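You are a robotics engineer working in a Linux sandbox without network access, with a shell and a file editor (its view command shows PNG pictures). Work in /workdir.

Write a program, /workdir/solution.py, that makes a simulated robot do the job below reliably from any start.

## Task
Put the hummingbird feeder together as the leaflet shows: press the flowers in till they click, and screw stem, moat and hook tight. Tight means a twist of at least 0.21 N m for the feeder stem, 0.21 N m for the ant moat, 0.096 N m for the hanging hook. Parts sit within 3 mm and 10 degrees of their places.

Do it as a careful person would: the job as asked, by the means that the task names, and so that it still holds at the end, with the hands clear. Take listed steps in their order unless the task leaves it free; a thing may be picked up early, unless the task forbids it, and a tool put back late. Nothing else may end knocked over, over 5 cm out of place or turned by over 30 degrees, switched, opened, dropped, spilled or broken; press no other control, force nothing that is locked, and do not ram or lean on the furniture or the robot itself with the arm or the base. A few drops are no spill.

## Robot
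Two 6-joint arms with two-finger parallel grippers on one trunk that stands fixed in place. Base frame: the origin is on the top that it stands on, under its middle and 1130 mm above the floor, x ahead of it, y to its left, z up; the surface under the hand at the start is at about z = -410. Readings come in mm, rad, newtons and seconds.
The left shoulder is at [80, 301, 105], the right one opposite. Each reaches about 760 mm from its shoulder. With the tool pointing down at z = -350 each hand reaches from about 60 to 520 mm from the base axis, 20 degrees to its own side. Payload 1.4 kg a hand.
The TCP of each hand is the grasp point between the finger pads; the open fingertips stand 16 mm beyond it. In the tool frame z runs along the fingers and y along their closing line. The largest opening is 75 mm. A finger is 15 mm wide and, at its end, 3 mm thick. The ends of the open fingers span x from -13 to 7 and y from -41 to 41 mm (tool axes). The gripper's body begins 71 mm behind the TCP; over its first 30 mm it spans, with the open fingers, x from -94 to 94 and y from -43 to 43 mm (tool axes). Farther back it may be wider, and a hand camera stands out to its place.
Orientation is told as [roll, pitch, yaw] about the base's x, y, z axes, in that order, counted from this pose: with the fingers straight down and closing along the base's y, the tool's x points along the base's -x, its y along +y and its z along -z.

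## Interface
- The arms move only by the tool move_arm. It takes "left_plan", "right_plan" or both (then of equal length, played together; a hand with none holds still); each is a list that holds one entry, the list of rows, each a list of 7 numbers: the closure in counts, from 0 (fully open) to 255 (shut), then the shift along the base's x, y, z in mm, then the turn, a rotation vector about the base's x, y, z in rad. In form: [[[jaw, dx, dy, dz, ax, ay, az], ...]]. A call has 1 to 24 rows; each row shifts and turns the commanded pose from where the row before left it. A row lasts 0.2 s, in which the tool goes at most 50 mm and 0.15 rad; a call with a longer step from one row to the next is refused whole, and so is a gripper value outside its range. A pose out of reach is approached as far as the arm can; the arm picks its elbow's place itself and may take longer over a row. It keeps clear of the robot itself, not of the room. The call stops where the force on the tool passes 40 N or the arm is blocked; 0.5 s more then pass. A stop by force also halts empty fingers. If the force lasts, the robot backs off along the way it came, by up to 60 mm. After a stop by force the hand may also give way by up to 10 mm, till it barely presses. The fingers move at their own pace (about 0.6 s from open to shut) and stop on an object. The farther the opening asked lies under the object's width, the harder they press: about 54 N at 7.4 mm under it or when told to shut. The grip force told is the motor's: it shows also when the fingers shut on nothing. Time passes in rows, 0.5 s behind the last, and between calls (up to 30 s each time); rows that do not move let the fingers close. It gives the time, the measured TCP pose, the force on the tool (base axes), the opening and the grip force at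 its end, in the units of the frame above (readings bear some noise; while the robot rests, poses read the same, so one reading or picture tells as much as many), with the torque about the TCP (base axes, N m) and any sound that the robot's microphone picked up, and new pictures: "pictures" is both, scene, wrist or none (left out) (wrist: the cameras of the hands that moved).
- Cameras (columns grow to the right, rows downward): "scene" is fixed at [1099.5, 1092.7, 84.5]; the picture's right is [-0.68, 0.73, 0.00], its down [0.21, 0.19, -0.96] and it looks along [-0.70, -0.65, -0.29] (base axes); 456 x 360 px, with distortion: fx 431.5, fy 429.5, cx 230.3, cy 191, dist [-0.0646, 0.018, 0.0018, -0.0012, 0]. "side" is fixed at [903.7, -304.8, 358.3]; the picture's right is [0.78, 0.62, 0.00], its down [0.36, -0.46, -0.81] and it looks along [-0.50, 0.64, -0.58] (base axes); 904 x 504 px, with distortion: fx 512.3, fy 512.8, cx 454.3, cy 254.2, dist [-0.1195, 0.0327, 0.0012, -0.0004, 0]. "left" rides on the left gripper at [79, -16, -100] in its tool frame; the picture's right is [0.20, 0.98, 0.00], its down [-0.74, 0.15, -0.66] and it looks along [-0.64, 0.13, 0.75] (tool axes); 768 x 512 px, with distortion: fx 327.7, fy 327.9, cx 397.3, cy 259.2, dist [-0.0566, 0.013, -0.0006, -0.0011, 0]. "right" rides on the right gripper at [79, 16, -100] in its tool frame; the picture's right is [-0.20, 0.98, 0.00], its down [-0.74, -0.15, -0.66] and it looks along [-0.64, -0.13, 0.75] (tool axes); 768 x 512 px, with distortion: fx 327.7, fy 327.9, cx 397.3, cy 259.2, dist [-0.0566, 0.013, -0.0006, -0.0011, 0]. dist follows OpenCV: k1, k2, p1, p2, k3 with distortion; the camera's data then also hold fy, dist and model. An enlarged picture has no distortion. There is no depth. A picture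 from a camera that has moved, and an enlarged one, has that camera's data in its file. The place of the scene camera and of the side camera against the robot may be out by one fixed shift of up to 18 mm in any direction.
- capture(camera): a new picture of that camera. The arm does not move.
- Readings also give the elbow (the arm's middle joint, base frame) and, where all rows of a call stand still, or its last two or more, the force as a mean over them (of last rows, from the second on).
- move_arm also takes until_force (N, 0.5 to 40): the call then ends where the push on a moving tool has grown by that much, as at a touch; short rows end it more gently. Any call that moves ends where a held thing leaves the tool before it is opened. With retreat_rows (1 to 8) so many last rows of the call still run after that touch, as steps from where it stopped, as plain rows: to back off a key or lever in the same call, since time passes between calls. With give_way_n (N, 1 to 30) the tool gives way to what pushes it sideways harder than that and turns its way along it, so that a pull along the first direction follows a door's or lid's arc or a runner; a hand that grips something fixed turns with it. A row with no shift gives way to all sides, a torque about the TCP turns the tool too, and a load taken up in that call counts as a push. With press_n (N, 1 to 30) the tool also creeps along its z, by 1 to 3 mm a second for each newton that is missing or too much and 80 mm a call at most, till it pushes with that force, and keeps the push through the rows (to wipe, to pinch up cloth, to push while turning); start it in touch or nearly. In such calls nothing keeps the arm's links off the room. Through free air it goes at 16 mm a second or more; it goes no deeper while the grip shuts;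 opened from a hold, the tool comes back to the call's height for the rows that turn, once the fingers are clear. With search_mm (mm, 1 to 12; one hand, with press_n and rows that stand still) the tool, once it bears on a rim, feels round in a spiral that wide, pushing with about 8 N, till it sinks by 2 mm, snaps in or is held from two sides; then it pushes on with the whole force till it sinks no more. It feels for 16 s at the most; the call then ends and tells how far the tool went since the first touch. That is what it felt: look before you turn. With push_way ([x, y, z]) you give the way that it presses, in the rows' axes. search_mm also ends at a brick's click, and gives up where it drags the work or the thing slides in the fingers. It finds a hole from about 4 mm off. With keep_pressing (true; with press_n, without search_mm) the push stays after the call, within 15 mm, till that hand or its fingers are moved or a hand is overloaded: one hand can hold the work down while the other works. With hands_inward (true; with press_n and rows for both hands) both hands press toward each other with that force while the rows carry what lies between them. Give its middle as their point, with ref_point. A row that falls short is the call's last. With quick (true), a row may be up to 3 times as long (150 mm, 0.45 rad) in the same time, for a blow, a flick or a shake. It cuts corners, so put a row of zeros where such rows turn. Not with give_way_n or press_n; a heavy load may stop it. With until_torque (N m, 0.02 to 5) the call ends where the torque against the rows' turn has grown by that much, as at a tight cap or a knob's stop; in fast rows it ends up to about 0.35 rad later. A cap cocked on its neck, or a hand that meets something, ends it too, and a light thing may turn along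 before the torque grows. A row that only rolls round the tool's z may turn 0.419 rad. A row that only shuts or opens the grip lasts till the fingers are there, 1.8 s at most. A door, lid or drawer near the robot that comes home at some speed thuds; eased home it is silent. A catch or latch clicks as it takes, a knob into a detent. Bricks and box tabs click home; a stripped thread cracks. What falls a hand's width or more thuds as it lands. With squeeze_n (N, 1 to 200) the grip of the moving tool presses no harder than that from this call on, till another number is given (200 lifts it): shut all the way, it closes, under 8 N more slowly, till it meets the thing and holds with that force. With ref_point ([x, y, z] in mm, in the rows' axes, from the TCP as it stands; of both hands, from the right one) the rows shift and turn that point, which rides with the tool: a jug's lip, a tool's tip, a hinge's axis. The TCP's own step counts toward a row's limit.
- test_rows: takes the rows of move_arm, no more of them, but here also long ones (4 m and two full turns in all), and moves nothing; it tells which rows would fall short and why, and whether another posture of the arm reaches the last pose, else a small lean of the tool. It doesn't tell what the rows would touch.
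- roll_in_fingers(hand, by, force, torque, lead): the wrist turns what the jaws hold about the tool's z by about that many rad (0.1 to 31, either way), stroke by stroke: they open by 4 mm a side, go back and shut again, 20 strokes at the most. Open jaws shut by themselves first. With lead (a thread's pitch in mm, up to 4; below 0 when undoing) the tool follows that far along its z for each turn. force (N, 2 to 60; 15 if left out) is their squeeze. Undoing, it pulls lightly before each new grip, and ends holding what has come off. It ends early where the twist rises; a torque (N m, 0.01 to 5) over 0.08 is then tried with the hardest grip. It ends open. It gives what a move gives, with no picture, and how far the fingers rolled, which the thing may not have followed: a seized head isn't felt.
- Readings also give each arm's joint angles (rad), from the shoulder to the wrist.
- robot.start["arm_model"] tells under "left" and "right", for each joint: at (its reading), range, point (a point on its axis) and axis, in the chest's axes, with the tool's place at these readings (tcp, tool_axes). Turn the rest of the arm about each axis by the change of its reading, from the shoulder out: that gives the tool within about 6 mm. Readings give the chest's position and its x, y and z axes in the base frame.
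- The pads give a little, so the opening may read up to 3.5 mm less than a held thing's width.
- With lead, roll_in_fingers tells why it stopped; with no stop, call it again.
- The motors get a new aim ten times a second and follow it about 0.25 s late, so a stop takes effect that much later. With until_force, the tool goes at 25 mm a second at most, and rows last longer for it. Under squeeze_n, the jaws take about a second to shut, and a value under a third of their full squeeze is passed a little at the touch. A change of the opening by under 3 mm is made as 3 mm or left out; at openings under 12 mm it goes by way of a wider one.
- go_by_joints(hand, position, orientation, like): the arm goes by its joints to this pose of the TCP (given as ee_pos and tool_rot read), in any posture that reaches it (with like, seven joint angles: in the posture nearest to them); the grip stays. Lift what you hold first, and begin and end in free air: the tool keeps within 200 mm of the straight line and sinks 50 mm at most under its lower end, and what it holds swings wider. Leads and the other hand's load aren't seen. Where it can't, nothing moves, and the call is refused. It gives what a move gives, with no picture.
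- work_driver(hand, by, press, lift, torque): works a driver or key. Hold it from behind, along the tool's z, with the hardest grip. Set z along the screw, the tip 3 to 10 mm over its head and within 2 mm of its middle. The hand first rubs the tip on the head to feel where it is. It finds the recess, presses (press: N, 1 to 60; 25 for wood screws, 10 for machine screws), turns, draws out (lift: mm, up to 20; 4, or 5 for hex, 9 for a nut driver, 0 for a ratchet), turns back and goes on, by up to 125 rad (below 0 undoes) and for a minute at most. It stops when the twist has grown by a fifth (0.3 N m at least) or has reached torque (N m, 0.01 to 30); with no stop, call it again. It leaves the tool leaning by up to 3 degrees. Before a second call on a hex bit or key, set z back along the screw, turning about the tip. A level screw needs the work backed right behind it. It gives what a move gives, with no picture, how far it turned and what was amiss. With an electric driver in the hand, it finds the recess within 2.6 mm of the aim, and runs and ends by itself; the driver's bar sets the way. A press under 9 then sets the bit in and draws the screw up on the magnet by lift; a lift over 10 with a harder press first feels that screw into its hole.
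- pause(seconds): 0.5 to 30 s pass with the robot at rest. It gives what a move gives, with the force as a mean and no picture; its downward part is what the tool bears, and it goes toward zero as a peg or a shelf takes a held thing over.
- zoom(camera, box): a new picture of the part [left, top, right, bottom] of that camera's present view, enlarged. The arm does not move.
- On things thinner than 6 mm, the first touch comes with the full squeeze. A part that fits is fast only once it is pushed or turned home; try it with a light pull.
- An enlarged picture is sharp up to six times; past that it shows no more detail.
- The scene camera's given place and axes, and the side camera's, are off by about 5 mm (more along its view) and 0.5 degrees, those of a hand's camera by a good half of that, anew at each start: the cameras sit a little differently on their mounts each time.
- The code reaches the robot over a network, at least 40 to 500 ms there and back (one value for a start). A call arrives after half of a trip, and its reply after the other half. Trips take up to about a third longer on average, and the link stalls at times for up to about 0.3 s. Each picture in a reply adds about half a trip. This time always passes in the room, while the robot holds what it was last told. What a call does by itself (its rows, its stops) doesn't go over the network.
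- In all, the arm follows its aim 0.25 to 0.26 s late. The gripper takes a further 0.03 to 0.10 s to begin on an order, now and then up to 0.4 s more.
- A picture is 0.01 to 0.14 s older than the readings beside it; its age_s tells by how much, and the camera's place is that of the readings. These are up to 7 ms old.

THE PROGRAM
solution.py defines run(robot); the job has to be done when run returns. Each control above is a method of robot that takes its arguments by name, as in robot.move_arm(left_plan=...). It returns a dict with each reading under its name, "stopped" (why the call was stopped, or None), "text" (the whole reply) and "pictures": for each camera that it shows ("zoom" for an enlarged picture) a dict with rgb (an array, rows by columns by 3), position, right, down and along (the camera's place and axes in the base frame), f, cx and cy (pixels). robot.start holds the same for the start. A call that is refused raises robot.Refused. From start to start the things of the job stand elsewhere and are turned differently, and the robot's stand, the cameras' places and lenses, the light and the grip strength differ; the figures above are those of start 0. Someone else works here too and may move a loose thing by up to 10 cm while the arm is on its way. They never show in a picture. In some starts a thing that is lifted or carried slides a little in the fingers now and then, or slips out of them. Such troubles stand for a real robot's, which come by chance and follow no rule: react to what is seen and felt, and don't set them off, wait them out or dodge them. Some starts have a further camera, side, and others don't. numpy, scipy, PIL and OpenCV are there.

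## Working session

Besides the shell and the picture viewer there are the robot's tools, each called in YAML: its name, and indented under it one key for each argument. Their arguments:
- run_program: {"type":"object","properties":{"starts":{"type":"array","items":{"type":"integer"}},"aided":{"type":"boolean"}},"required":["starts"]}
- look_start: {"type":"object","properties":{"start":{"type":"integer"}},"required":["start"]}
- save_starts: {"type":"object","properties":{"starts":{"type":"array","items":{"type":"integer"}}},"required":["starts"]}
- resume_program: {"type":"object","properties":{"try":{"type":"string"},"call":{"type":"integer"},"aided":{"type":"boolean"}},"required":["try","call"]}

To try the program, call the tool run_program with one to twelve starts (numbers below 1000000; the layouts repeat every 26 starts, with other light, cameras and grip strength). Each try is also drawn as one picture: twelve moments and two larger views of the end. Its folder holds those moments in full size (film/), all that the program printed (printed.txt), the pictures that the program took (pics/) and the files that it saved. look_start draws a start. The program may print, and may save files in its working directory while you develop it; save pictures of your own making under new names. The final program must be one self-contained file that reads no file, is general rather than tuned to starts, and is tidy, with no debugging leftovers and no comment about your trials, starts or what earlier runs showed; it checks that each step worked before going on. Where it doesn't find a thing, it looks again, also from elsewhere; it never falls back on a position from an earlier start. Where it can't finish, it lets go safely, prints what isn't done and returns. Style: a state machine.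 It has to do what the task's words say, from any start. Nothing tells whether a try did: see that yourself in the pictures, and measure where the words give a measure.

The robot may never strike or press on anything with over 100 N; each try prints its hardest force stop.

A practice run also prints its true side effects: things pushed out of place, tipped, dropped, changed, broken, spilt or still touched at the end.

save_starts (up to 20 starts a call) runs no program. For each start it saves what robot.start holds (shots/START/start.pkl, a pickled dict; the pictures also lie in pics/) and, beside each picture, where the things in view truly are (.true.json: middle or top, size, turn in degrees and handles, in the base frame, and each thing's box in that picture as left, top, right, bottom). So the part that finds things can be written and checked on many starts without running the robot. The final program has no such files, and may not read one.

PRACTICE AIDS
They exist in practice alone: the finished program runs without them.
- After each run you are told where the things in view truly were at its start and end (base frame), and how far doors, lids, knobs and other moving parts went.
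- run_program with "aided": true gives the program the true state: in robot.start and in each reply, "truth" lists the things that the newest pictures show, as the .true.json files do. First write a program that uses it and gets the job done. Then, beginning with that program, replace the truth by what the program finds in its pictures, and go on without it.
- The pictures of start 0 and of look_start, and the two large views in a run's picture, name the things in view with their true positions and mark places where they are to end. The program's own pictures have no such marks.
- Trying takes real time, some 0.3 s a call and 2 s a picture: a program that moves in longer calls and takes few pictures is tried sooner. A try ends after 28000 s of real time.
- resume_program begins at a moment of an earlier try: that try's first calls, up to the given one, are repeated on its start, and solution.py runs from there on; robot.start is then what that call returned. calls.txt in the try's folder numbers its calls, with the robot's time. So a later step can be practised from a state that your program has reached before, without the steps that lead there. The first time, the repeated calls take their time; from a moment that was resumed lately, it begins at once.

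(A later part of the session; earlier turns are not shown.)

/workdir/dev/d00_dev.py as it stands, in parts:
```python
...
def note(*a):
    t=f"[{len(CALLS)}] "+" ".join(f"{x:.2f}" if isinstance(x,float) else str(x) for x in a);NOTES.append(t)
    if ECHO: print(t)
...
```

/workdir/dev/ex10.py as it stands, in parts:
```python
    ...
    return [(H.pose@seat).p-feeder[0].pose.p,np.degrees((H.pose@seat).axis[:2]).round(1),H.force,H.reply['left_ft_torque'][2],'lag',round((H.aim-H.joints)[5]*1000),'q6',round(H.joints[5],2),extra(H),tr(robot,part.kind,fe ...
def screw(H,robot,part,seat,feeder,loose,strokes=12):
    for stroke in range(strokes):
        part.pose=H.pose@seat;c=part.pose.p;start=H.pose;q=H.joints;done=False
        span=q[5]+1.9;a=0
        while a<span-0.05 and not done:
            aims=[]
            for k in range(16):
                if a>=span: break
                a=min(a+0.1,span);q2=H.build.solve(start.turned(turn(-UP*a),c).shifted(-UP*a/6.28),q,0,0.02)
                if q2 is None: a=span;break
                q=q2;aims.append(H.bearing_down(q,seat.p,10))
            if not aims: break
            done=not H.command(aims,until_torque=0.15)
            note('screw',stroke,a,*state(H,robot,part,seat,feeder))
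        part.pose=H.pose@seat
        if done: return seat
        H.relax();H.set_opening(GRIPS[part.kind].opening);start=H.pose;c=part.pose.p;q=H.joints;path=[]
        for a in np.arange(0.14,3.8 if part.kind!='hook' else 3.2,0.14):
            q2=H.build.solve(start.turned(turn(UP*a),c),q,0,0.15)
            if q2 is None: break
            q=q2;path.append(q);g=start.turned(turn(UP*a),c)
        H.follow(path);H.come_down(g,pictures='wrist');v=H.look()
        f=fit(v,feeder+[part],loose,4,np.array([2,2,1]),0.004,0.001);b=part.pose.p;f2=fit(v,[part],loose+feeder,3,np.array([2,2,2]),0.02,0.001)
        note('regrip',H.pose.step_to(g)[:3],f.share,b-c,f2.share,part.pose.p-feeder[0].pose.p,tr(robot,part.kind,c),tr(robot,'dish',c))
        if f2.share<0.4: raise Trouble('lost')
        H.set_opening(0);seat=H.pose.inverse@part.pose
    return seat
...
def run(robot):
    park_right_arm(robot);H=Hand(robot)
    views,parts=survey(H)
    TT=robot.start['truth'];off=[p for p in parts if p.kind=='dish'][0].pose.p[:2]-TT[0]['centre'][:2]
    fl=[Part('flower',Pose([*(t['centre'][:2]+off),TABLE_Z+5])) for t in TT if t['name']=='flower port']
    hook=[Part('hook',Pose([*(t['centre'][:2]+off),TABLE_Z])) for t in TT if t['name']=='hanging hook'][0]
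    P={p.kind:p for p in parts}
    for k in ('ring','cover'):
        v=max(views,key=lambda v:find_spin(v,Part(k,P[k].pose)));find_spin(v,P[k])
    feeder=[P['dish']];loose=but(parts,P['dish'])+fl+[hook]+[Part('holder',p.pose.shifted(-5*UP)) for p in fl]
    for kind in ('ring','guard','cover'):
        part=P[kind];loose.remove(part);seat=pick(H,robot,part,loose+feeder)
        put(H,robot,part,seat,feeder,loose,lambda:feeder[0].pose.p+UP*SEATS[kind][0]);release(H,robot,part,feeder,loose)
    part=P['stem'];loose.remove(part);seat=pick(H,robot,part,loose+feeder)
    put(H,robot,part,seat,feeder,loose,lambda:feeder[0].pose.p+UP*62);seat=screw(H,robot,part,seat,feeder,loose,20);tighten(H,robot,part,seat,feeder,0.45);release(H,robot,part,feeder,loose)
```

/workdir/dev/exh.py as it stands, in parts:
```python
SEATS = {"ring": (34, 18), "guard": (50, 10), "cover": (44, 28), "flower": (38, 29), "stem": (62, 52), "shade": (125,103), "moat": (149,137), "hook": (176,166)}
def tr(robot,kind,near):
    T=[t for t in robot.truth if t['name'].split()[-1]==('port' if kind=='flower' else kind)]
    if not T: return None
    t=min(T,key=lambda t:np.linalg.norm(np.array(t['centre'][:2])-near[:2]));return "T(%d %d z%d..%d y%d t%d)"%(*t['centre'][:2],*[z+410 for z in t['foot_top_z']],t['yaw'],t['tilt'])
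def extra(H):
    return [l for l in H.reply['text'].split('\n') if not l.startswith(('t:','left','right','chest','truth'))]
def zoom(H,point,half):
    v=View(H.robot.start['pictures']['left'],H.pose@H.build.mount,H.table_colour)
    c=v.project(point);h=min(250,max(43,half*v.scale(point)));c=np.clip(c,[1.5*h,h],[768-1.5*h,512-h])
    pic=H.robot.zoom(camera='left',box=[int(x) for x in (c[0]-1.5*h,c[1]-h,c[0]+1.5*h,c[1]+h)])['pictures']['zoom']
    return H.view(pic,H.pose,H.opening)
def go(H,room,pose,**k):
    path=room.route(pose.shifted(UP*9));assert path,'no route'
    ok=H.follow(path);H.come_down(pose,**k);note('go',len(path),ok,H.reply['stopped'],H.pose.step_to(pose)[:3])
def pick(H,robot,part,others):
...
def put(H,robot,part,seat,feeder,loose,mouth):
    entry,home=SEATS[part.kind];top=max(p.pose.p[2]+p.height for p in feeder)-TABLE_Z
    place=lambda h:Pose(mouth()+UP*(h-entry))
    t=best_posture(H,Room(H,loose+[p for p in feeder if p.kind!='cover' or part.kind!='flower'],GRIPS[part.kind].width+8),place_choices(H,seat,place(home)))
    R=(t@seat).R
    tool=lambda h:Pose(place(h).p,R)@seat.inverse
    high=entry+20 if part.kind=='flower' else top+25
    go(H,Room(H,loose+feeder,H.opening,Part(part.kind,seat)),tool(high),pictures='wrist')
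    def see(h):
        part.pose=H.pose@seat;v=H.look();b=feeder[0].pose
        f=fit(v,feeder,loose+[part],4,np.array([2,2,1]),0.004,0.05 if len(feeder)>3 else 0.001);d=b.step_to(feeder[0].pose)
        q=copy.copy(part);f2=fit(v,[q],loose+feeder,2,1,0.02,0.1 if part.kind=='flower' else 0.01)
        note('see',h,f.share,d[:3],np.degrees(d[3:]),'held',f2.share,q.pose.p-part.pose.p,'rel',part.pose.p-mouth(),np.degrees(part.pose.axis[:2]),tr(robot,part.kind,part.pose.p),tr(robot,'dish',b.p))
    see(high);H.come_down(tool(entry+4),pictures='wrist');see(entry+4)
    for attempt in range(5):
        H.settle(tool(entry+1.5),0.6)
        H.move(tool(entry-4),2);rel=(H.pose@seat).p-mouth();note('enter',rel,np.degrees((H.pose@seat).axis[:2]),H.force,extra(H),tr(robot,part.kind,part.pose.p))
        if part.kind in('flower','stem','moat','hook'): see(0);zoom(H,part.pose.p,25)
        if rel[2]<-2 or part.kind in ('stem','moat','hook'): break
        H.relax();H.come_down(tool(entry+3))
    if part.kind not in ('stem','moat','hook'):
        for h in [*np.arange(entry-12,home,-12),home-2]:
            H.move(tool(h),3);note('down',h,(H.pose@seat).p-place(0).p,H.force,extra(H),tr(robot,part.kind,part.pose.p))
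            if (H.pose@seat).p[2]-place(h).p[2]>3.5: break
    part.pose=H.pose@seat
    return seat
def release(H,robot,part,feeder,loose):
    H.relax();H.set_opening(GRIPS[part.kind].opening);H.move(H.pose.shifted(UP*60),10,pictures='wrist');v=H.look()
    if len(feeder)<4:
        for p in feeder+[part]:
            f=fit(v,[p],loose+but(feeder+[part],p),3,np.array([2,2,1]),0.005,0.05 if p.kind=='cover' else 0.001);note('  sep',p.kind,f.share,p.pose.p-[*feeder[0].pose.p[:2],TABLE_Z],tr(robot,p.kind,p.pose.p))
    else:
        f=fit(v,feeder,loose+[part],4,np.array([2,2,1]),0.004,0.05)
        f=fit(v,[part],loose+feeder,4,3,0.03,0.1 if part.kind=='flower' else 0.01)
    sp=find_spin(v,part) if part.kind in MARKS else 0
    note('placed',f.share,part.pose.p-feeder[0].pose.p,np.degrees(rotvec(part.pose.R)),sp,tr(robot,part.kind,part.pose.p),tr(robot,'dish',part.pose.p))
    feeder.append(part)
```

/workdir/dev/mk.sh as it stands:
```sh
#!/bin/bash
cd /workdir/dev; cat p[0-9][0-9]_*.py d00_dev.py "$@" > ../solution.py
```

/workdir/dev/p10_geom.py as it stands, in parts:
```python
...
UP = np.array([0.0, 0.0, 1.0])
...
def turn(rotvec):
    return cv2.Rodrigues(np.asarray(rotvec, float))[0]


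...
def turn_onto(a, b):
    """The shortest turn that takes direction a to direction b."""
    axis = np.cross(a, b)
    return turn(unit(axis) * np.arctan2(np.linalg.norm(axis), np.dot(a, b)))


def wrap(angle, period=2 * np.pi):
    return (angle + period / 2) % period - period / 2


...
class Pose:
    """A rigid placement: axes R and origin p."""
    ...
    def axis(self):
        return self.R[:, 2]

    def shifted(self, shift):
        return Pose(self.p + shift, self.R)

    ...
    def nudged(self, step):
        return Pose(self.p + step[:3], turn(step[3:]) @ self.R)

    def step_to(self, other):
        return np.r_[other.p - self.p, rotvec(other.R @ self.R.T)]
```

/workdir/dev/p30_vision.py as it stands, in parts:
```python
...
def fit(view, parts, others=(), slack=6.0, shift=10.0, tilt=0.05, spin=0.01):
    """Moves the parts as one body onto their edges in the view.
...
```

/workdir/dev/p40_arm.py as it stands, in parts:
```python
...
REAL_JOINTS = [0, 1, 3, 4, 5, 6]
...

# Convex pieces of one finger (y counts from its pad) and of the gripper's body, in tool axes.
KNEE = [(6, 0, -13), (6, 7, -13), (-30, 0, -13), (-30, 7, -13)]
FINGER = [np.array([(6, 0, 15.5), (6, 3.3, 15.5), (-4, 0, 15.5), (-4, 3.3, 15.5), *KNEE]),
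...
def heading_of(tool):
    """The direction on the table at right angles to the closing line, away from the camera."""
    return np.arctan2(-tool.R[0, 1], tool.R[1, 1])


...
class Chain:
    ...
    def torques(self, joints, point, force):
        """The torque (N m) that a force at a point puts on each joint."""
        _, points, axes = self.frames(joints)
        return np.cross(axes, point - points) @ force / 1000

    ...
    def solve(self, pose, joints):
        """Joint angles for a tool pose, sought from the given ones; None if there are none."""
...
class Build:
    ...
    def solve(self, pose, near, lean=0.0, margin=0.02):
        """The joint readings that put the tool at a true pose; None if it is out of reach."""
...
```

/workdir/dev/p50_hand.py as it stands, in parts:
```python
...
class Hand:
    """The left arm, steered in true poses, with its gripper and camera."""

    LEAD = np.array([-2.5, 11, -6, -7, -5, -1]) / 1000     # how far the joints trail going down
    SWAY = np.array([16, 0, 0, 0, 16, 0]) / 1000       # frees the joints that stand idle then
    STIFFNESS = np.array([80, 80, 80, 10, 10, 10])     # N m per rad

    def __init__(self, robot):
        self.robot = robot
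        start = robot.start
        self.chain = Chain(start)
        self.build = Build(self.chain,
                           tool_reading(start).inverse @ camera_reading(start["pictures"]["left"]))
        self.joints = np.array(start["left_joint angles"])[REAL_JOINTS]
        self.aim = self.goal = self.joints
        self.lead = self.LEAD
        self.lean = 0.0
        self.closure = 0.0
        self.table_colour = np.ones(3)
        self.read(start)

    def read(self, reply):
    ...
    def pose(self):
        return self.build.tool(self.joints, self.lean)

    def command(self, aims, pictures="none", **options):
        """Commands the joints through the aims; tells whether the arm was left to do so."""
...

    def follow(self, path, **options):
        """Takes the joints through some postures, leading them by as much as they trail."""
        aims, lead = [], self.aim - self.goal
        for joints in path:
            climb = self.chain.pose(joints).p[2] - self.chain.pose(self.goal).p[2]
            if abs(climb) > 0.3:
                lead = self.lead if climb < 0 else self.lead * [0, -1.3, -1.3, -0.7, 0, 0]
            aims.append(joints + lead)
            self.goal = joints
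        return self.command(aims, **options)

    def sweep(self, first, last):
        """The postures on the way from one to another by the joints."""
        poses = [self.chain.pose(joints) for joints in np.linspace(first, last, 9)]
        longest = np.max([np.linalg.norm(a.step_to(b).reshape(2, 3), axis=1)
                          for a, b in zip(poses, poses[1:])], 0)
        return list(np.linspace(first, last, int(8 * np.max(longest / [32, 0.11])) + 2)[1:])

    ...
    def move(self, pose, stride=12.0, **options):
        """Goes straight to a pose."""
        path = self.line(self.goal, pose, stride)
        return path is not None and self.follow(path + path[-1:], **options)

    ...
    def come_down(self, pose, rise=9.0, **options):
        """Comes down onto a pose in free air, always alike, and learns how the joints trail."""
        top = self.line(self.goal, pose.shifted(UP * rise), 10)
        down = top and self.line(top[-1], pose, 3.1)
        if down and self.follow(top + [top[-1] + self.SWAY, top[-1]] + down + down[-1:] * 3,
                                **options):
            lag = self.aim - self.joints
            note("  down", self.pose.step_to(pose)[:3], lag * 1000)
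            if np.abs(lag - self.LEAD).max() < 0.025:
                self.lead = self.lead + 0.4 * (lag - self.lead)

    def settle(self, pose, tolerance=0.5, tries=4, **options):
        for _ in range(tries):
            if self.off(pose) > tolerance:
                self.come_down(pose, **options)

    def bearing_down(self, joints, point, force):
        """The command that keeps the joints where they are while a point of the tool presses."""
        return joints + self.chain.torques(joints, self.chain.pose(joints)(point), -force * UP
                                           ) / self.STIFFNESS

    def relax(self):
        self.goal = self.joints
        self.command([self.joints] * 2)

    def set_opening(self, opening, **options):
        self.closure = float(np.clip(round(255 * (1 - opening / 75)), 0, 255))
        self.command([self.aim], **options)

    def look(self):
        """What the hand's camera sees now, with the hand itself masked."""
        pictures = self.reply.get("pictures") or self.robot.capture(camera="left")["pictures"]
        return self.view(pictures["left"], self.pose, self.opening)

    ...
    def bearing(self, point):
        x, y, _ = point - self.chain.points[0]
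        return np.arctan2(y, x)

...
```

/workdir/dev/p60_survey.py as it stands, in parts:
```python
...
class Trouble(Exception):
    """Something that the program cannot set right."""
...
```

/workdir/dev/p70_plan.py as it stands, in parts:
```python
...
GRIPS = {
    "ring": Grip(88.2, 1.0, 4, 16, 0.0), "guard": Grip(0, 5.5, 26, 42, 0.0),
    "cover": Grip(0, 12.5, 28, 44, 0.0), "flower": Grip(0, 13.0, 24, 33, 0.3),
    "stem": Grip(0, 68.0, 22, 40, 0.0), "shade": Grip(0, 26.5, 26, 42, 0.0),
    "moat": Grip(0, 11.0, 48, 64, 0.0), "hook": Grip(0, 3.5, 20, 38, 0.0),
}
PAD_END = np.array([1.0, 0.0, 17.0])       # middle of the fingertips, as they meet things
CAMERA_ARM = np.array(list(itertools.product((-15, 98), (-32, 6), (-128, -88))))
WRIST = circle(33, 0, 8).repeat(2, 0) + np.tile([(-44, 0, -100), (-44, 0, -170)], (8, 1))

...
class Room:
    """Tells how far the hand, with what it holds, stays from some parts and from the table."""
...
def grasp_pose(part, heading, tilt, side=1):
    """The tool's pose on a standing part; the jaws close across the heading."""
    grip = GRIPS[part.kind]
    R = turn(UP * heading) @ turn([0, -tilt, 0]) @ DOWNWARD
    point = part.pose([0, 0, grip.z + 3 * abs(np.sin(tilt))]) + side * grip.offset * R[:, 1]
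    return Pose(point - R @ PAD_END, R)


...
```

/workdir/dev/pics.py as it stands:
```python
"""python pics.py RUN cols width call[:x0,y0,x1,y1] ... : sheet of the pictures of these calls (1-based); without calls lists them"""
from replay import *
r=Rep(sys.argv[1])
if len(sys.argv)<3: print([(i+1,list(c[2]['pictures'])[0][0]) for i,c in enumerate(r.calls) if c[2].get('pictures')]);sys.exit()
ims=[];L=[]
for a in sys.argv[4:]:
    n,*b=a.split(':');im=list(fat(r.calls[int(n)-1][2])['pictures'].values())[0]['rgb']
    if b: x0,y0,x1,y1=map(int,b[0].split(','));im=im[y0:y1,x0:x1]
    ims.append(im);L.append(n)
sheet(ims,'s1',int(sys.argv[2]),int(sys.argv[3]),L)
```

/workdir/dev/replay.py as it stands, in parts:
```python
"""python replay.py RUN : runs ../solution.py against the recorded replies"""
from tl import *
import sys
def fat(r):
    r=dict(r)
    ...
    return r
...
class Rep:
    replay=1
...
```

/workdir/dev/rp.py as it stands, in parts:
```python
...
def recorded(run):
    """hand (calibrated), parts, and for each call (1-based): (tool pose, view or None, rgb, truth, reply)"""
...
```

```bash
cd /workdir/dev; cat > an25.py <<'E'
from rp import *
run=sys.argv[1];a,b=map(int,sys.argv[2:4])
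r=Rep(run);H,P,C,get=recorded(run)
print(H.build.errors[3:13]*1000)
aim=H.chain.pose(np.array(r.start['left_joint angles'])[REAL_JOINTS]);q=np.array(r.start['left_joint angles'])[REAL_JOINTS]
for i,(n,k,rep) in enumerate(r.calls[:b]):
    if n!='move_arm' or 'left_plan' not in k: continue
    for row in k['left_plan'][0]: aim=aim.nudged(np.array(row[1:]))
    H.read(rep)
    if rep['stopped']: aim=H.chain.pose(H.joints)
    if i+1>=a:
        A=H.chain.solve(aim,H.joints);lev=H.chain.torques(H.joints,H.chain.pose(H.joints).p,-UP)*1000
        print(i+1,len(k['left_plan'][0]),'q6 %.2f'%H.joints[5],'tau',(A-H.joints)*H.STIFFNESS,'lev',lev.round(),'F',H.force,rep['left_ft_torque'],'tcp',H.pose.p.round(1),np.degrees(H.pose.axis[:2]).round(1),H.opening)
E
python an25.py 17_0 129 156 | sed 's/  */ /g'; python pics.py 17_0 3 500 131 147:200,100,600,400 156:200,100,600,400
```

```text
[0] survey [1, 2, 4, 4, 4, 6, 2, 3, 4, 4, 6, 5, 6, 5, 2] 12 4.28
[0] survey [1, 2, 4, 4, 4, 6, 2, 3, 4, 5, 6, 5, 6, 5, 2] 12 4.20
[ 0. 21.59 -4.09 -9.42 2.88 -33.18 0.15 0.76 14.68 2.18]
129 4 q6 0.02 tau [-0.35 0.91 -0.86 0. -0.07 -0.06] lev [ 0. 273. 30. -47. 0. 0.] F [-0.8 -1.1 0.4] [-0.02, 0.06, 0.03] tcp [ 346.7 366.1 -269.5] [-0.1 -0.3] 20.5
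132 16 q6 -1.40 tau [ 0.49 2.03 1.28 -0.24 -0.37 -0.14] lev [ 0. 264. 24. -13. -43. -1.] F [0.7 0.7 8.8] [0.04, -0.15, 0.03] tcp [ 344. 361.4 -271.7] [-0.6 -0.5] 20.5
133 4 q6 -1.73 tau [ 0.23 2.09 1.09 -0.08 -0.4 -0.1 ] lev [ 0. 262. 23. 1. -44. -1.] F [0.7 0.9 7.8] [-0.05, -0.01, 0.03] tcp [ 342.7 361.1 -271.8] [-0.6 -0.3] 20.5
134 2 q6 -1.72 tau [ 0.21 0.09 0.25 -0.05 -0.05 -0.02] lev [ 0. 263. 24. 1. -45. -1.] F [-0.6 0.3 1.4] [-0.04, -0.11, 0.04] tcp [ 343.2 362.8 -271.2] [-0.6 -0. ] 20.5
135 1 q6 -1.72 tau [ 0.14 0.12 0.21 -0.03 -0.01 -0.03] lev [ 0. 263. 25. 2. -44. -1.] F [-0.2 -1. -0.7] [0.0, 0.0, 0.01] tcp [ 343.7 361.8 -271.3] [-0.5 -0.3] 40.5
136 24 q6 1.19 tau [-0.36 -1.01 0.25 -0.07 0.06 0.06] lev [ 0. 259. 21. -19. 39. 1.] F [ 0. 0.5 -0.9] [-0.01, 0.01, -0.02] tcp [ 335.9 361.3 -269.9] [-0.2 -0.3] 40.5
137 4 q6 1.74 tau [-0.24 -0.8 -0.07 0.05 0.05 0.08] lev [ 0. 260. 23. 6. 41. 0.] F [ 1.4 -0.6 -2.3] [-0.01, 0.03, -0.03] tcp [ 336.8 361.4 -269.5] [0.1 0.2] 40.5
138 9 q6 1.74 tau [-0.21 0.83 -0.68 -0.02 -0.04 -0.01] lev [ 0. 264. 26. 7. 41. -0.] F [ 0.5 -0.9 0.7] [0.02, 0.03, 0.04] tcp [ 340.2 365.4 -272. ] [0.1 0.3] 40.5
139 1 q6 1.74 tau [-0.3 0.86 -0.35 -0.02 -0.06 -0.01] lev [ 0. 266. 28. 8. 40. -0.] F [0.1 0.8 0.4] [-0.03, -0.01, 0.02] tcp [ 342.1 366.1 -271.9] [0.3 0.5] 20.5
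140 16 q6 0.27 tau [ 0.18 2.89 -0.77 -0.26 0.18 -0.21] lev [ 0. 269. 26. -41. 13. -0.] F [ 0. -0.7 6.6] [0.11, 0.12, 0.06] tcp [ 342.6 365.6 -272.4] [ 1. -0.7] 20.5
141 16 q6 -1.15 tau [ 0.41 2.53 0.83 -0.42 -0.23 -0.17] lev [ 0. 264. 24. -25. -37. -2.] F [ 0.2 -1.3 13.6] [0.02, -0.06, 0.02] tcp [ 343. 364.5 -272.8] [-0.9 -1.6] 20.5
142 5 q6 -1.58 tau [ 0.21 2.5 1.21 -0.34 -0.32 -0.19] lev [ 0. 263. 24. -9. -42. -2.] F [-0.8 -0.9 14.1] [-0.03, -0.16, 0.03] tcp [ 342.9 364.1 -273. ] [-1.4 -1.2] 20.5
143 2 q6 -1.58 tau [-0.03 0.32 0.09 -0.05 -0.05 0.01] lev [ 0. 264. 25. -9. -43. -2.] F [ 0.2 -0.9 2.3] [-0.02, -0.2, -0.07] tcp [ 343.8 364.9 -271.7] [-1.5 -0.9] 20.5
144 1 q6 -1.58 tau [ 0.09 0.24 0.1 -0.05 -0.01 0.01] lev [ 0. 264. 24. -9. -42. -2.] F [0.7 0.2 0.1] [0.03, -0.01, -0.02] tcp [ 343.3 364.6 -272.2] [-1.5 -1.2] 40.5
145 24 q6 1.49 tau [-0.48 -0.75 0.31 0.02 0.02 0.03] lev [ 0. 259. 21. 1. 39. -1.] F [-0.3 -0.5 -0.2] [-0.01, 0.03, -0.05] tcp [ 335.6 358.8 -270.6] [1.1 1.4] 40.5
146 2 q6 1.78 tau [-0.17 -0.89 0.67 -0.05 0.01 0.02] lev [ 0. 259. 22. 11. 37. -1.] F [ 0.7 0.3 -1.6] [-0.02, -0.02, -0.02] tcp [ 335.9 359.1 -271.1] [0.4 1.5] 40.5
147 9 q6 1.78 tau [-0.28 0.8 -0.41 -0.06 -0.05 -0.01] lev [ 0. 262. 24. 13. 37. -1.] F [-0.2 -0.5 1.3] [0.01, 0.03, 0.03] tcp [ 338.4 361.4 -272.7] [0.6 1.7] 40.5
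148 1 q6 1.78 tau [-0.33 0.78 -0.35 -0. -0.04 -0.02] lev [ 0. 264. 25. 14. 37. -1.] F [ 0.1 -0.9 1.4] [0.09, -0.09, 0.01] tcp [ 339.9 361.8 -272.7] [0.9 1.8] 20.5
149 16 q6 0.26 tau [-0.15 2.8 -0.69 -0.25 0.26 -0.19] lev [ 0. 261. 20. -38. 16. -1.] F [-0.1 -1.4 9.1] [0.16, 0.05, 0.06] tcp [ 335.2 365.3 -273. ] [ 1.9 -1.6] 20.5
150 16 q6 -1.16 tau [ 0.27 2.35 0.96 -0.69 -0.14 -0.19] lev [ 0. 261. 19. -34. -34. -3.] F [-0.3 -2. 12.8] [0.1, -0.27, 0.04] tcp [ 337.8 368.3 -273.6] [-2.8 -3.1] 20.5
151 5 q6 -1.63 tau [ 0.26 2.51 0.77 -0.57 -0.25 -0.16] lev [ 0. 260. 20. -17. -40. -4.] F [-0.3 -0.6 12.9] [-0.12, -0.02, 0.04] tcp [ 338.8 367.6 -273.8] [-3.8 -2.1] 20.5
152 2 q6 -1.63 tau [ 0.17 0.13 0.22 -0.09 -0.04 -0.01] lev [ 0. 260. 20. -18. -41. -4.] F [-0.5 -0.4 3.4] [0.01, -0.21, 0.01] tcp [ 338.4 368.8 -273. ] [-4. -2.] 20.5
153 1 q6 -1.63 tau [ 0.21 0.13 0.25 -0.06 -0.04 -0.01] lev [ 0. 261. 21. -17. -41. -4.] F [ 0.5 -0.5 -0.7] [0.03, 0.03, -0.02] tcp [ 339.3 369.1 -273.1] [-3.8 -2. ] 39.6
154 24 q6 1.33 tau [-0.13 -0.78 0.38 -0.05 0.1 0.1 ] lev [ 0. 243. 5. 4. 40. -2.] F [-0.1 -0.6 0.2] [0.0, -0.02, -0.02] tcp [ 320.9 352.8 -271.5] [3.4 1.5] 39.6
155 3 q6 1.77 tau [ 0.24 -0.7 0.22 0.13 0.14 0.1 ] lev [ 0. 250. 12. 24. 36. -3.] F [-0.5 1.2 1.4] [-0.01, -0.04, -0.01] tcp [ 327.8 352.1 -270.9] [3.1 3. ] 39.6
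156 9 q6 1.78 tau [-0.34 1.44 -0.65 -0.01 -0.08 0.02] lev [ 0. 252. 15. 24. 33. -3.] F [-0.2 -0.1 2.9] [0.07, 0.02, 0.02] tcp [ 329.6 354.1 -271.5] [2.8 3.8] 39.6
```

View /workdir/pics/s1.png

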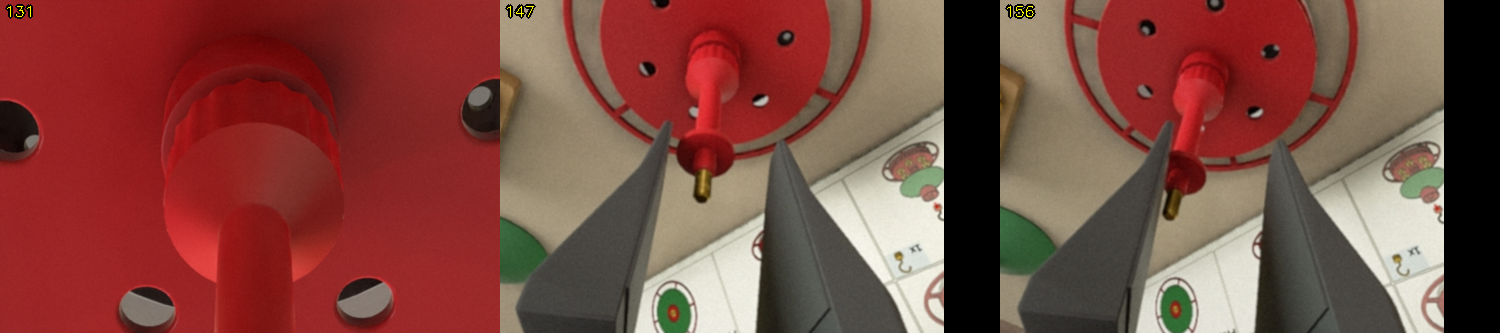

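```bash
cd /workdir/dev; python - <<'E'
s=open('p50_hand.py').read()
s=s.replace('''    LEAD = np.array([-2.5, 11, -6, -7, -5, -1]) / 1000     # how far the joints trail going down
    SWAY = np.array([16, 0, 0, 0, 16, 0]) / 1000       # frees the joints that stand idle then
    STIFFNESS = np.array([80, 80, 80, 10, 10, 10])     # N m per rad
''','''    TRAIL = np.array([3, 11, 6, 7, 5, 3]) / 1000       # how far each joint trails its command
    SWAY = np.array([14, 0, 0, 0, 14, 0]) / 1000       # frees the joints that are idle going down
    STIFFNESS = np.array([80, 80, 80, 10, 10, 10])     # N m per rad
''')
s=s.replace("        self.lead = self.LEAD\n","        self.trail = self.TRAIL\n        self.way = np.zeros(6)\n")
i=s.index("    def follow(");j=s.index("    def sweep(")
s=s[:i]+'''    def follow(self, path, press=0.0, **options):
        """Takes the joints through some postures, leading them by as much as they trail.

        With press, they are also led by what makes the tool bear down with that force.
        """
        aims = []
        give = 1 / self.STIFFNESS + self.build.errors[[9, 9, 10, 11, 11, 11]]
        for joints in path:
            self.way = np.clip(self.way + (joints - self.goal) / 0.002, -1, 1)
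            self.goal = joints
            load = self.chain.torques(joints, self.chain.pose(joints)(PAD_END), -press * UP)
            aims.append(joints + self.trail * self.way + give * load)
        return self.command(aims, **options)

'''+s[j:]
s=s.replace('''            lag = self.aim - self.joints
            note("  down", self.pose.step_to(pose)[:3], lag * 1000)
            if np.abs(lag - self.LEAD).max() < 0.025:
                self.lead = self.lead + 0.6 * (lag - self.lead)
'''.replace("0.6","0.4"),'''            short = (self.goal - self.joints) * self.way
            note("  down", self.pose.step_to(pose)[:3], self.trail * 1000, self.way.round(1))
            if np.abs(short).max() < 0.02:
                self.trail = np.clip(self.trail + 0.4 * short, 0, 2 * self.TRAIL + 0.003)
''')
i=s.index("    def bearing_down(");j=s.index("    def relax(")
s=s[:i]+s[j:]
s=s.replace('''        self.goal = self.joints
        self.command([self.joints] * 2)
''','''        self.goal, self.way = self.joints, np.zeros(6)
        self.follow([self.joints] * 2)
''')
s=s.replace('''                self.aim = self.goal = self.joints
                return False''','''                self.aim = self.goal = self.joints
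                self.way = np.zeros(6)
                return False''')
open('p50_hand.py','w').write(s)
s=open('p70_plan.py').read()
s=s.replace('''PAD_END = np.array([1.0, 0.0, 17.0])       # middle of the fingertips, as they meet things
''','')
open('p70_plan.py','w').write(s)
s=open('p40_arm.py').read()
s=s.replace('''
# Convex pieces of one''','''PAD_END = np.array([1.0, 0.0, 17.0])       # middle of the fingertips, as they meet things

# Convex pieces of one''')
open('p40_arm.py','w').write(s)
e=open('ex10.py').read()
i=e.index('def screw(');j=e.index('@spied')
e=e[:i]+'''def arc(H,part,h0,h1,step,pitch=0):
    q=H.goal;path=[]
    for h in np.linspace(h0,h1,int(abs(h1-h0)/step)+2):
        q=H.build.solve(grasp_pose(part,h,0).shifted(UP*(h-h0)*pitch/6.283),q,0,0.02);path.append(q)
    return path
def screw(H,robot,part,feeder,loose,target,strokes=12):
    grip=GRIPS[part.kind];out=H.bearing(part.pose.p);span=1.57 if part.kind=='hook' else 1.7
    def st(): return [round(H.pose(PAD_END)[2]-grip.z-feeder[0].pose.p[2],2),(H.pose(PAD_END)-part.pose.p)[:2],np.degrees(H.pose.axis[:2]).round(1),H.force,H.reply['left_ft_torque'][2],'lag',round((H.aim-H.joints)[5]*1000),'q6',round(H.joints[5],3),extra(H),tr(robot,part.kind,part.pose.p),tr(robot,'dish',part.pose.p)]
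    for stroke in range(strokes):
        part.pose=Pose([*feeder[0].pose.p[:2],part.pose.p[2]],turn_onto(part.pose.axis,UP)@part.pose.R)
        h0=out+span
        if part.kind=='hook': h0=out+wrap(np.arctan2(part.pose.R[1,0],part.pose.R[0,0])-out-0.2,np.pi)+0.2
        g=grasp_pose(part,h0,0)
        if stroke==0: go(H,Room(H,loose+feeder,H.opening),g.shifted(UP*40),pictures='wrist')
        else: H.follow(arc(H,part,out-span,h0,0.12));H.come_down(g,pictures='wrist')
        v=H.look();b=part.pose.p;f=fit(v,feeder+[part],loose,4,np.array([2,2,1]),0.004,0.05);d=part.pose.p-b;f2=fit(v,[part],loose+feeder,3,np.array([1,1,2]),0.01,0.001)
        note('regrip',f.share,d,f2.share,part.pose.p-feeder[0].pose.p,tr(robot,part.kind,b),tr(robot,'dish',b))
        if f.share<0.4: raise Trouble('lost')
        part.pose=Pose(part.pose.p,turn_onto(part.pose.axis,UP)@part.pose.R);g=grasp_pose(part,h0,0)
        if stroke==0: H.come_down(g.shifted(UP*12));H.move(g,3)
        H.settle(g,0.8,2);H.set_opening(0);note('closed',H.opening,*st())
        part.pose.p[2]=H.pose(PAD_END)[2]-grip.z
        path=arc(H,part,h0,out-span,0.05,1.25);H.follow(path[:1]*2,press=8);done=False
        for i in range(0,len(path),24):
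            done=not H.follow(path[i:i+24],press=8,until_torque=0.1 if target>0.2 else 0.07)
            note('screw',stroke,*st())
            if done: break
        if done:
            h=heading_of(H.pose);part.pose.p[2]=H.pose(PAD_END)[2]-grip.z
            for q in arc(H,part,h,h-0.5,0.012):
                if q is None: break
                H.follow([q]*2,press=18);note('tighten',*st())
                if (H.joints-H.aim)[5]*10>target+0.07: break
        part.pose=Pose([*part.pose.p[:2],H.pose(PAD_END)[2]-grip.z],turn(UP*(heading_of(H.pose)-h0))@part.pose.R)
        H.relax();H.set_opening(grip.opening+4)
        if done: break
    H.move(H.pose.shifted(UP*60),10,pictures='wrist');v=H.look()
    f=fit(v,feeder+[part],loose,4,np.array([2,2,1]),0.004,0.05);f2=fit(v,[part],loose+feeder,3,np.array([1,1,2]),0.01,0.001)
    note('done',f.share,f2.share,part.pose.p-feeder[0].pose.p,tr(robot,part.kind,b),tr(robot,'dish',b));feeder.append(part)
'''+e[j:]
i=e.index("    part=P['stem']")
e=e[:i]+'''    P['hook']=hook
    for kind in ('stem','shade','moat','hook'):
        part=P[kind];loose.remove(part);seat=pick(H,robot,part,loose+feeder)
        put(H,robot,part,seat,feeder,loose,lambda:feeder[0].pose.p+UP*SEATS[kind][0]);release(H,robot,part,feeder,loose)
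        if kind!='shade': feeder.pop();screw(H,robot,part,feeder,loose,0.2 if kind=='hook' else 0.35)
'''
open('ex10.py','w').write(e)
h=open('exh.py').read()
h=h.replace("if part.kind in('flower','stem','moat','hook'): see(0);zoom(H,part.pose.p,25)\n        if rel[2]<-2 or part.kind in ('stem','moat','hook'): break","if rel[2]<-2: break\n        see(0);zoom(H,part.pose.p,25)")
h=h.replace("if part.kind not in ('stem','moat','hook'):\n","if 1:\n").replace("if len(feeder)<4:","if len(feeder)<3:")
open('exh.py','w').write(h)
E
./mk.sh exh.py ex10.py
```

```text
(no output)
```

run_program:
  starts: [0]
  aided: true

```text
start 0: the program ran to its end; ended at 887 s after 378 calls; force stops 0; side effects: none; picture: runs/018_start0/film.png
truly, at the start (base frame, mm): nectar dish middle [343.0, 367.0, -379.0], turned 89.0 degrees; perch ring middle [258.0, 118.0, -404.0], turned 116.0 degrees; insect guard middle [495.0, 176.0, -402.0], turned 92.0 degrees; feeder cover middle [308.0, 529.0, -398.0], turned 86.0 degrees; sun shade middle [368.0, 720.0, -393.0], turned 60.0 degrees; flower port middle [476.0, 516.0, -394.0], turned 97.0 degrees; flower port middle [471.0, 552.0, -394.0], turned 97.0 degrees; flower port middle [466.0, 587.0, -394.0], turned 97.0 degrees; flower port middle [436.0, 511.0, -394.0], turned 97.0 degrees; flower port middle [431.0, 546.0, -394.0], turned 97.0 degrees; flower port middle [427.0, 582.0, -394.0], turned 97.0 degrees; feeder stem middle [470.0, 305.0, -361.0], turned 86.0 degrees; ant moat middle [458.0, 17.0, -390.0], turned 87.0 degrees; hanging hook middle [521.0, 389.0, -381.0], turned 82.0 degrees
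truly, at the end (base frame, mm): nectar dish middle [337.0, 354.0, -379.0], turned 72.0 degrees; perch ring middle [337.0, 355.0, -386.0], turned -171.0 degrees; insect guard middle [337.0, 355.0, -392.0], turned 104.0 degrees; feeder cover middle [338.0, 354.0, -370.0], turned 39.0 degrees; sun shade middle [337.0, 354.0, -288.0], turned 2.0 degrees; flower port middle [476.0, 516.0, -394.0], turned 97.0 degrees; flower port middle [471.0, 552.0, -394.0], turned 97.0 degrees; flower port middle [466.0, 587.0, -394.0], turned 97.0 degrees; flower port middle [436.0, 511.0, -394.0], turned 97.0 degrees; flower port middle [431.0, 546.0, -394.0], turned 97.0 degrees; flower port middle [427.0, 582.0, -394.0], turned 97.0 degrees; feeder stem middle [337.0, 354.0, -310.0], turned 71.0 degrees; ant moat middle [337.0, 354.0, -252.0], turned 110.0 degrees; hanging hook middle [521.0, 389.0, -381.0], turned 82.0 degrees; leaflet middle [101.0, 489.0, -277.0], turned 87.0 degrees; flower holder middle [451.0, 549.0, -403.0], turned 97.0 degrees
[378] Traceback (most recent call last):
  File "solution.py", line 1102, in run
    try: fn(spy)
         ~~^^^^^
  File "solution.py", line 1242, in run
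    part=P[kind];loose.remove(part);seat=pick(H,robot,part,loose+feeder)
                                         ~~~~^^^^^^^^^^^^^^^^^^^^^^^^^^^
  File "solution.py", line 1127, in pick
    go(H,room,g.shifted(UP*rise),pictures='wrist');v=H.look();before=part.pose.p
              ^^^^^^^^^
AttributeError: 'NoneType' object has no attribute 'shifted'
```

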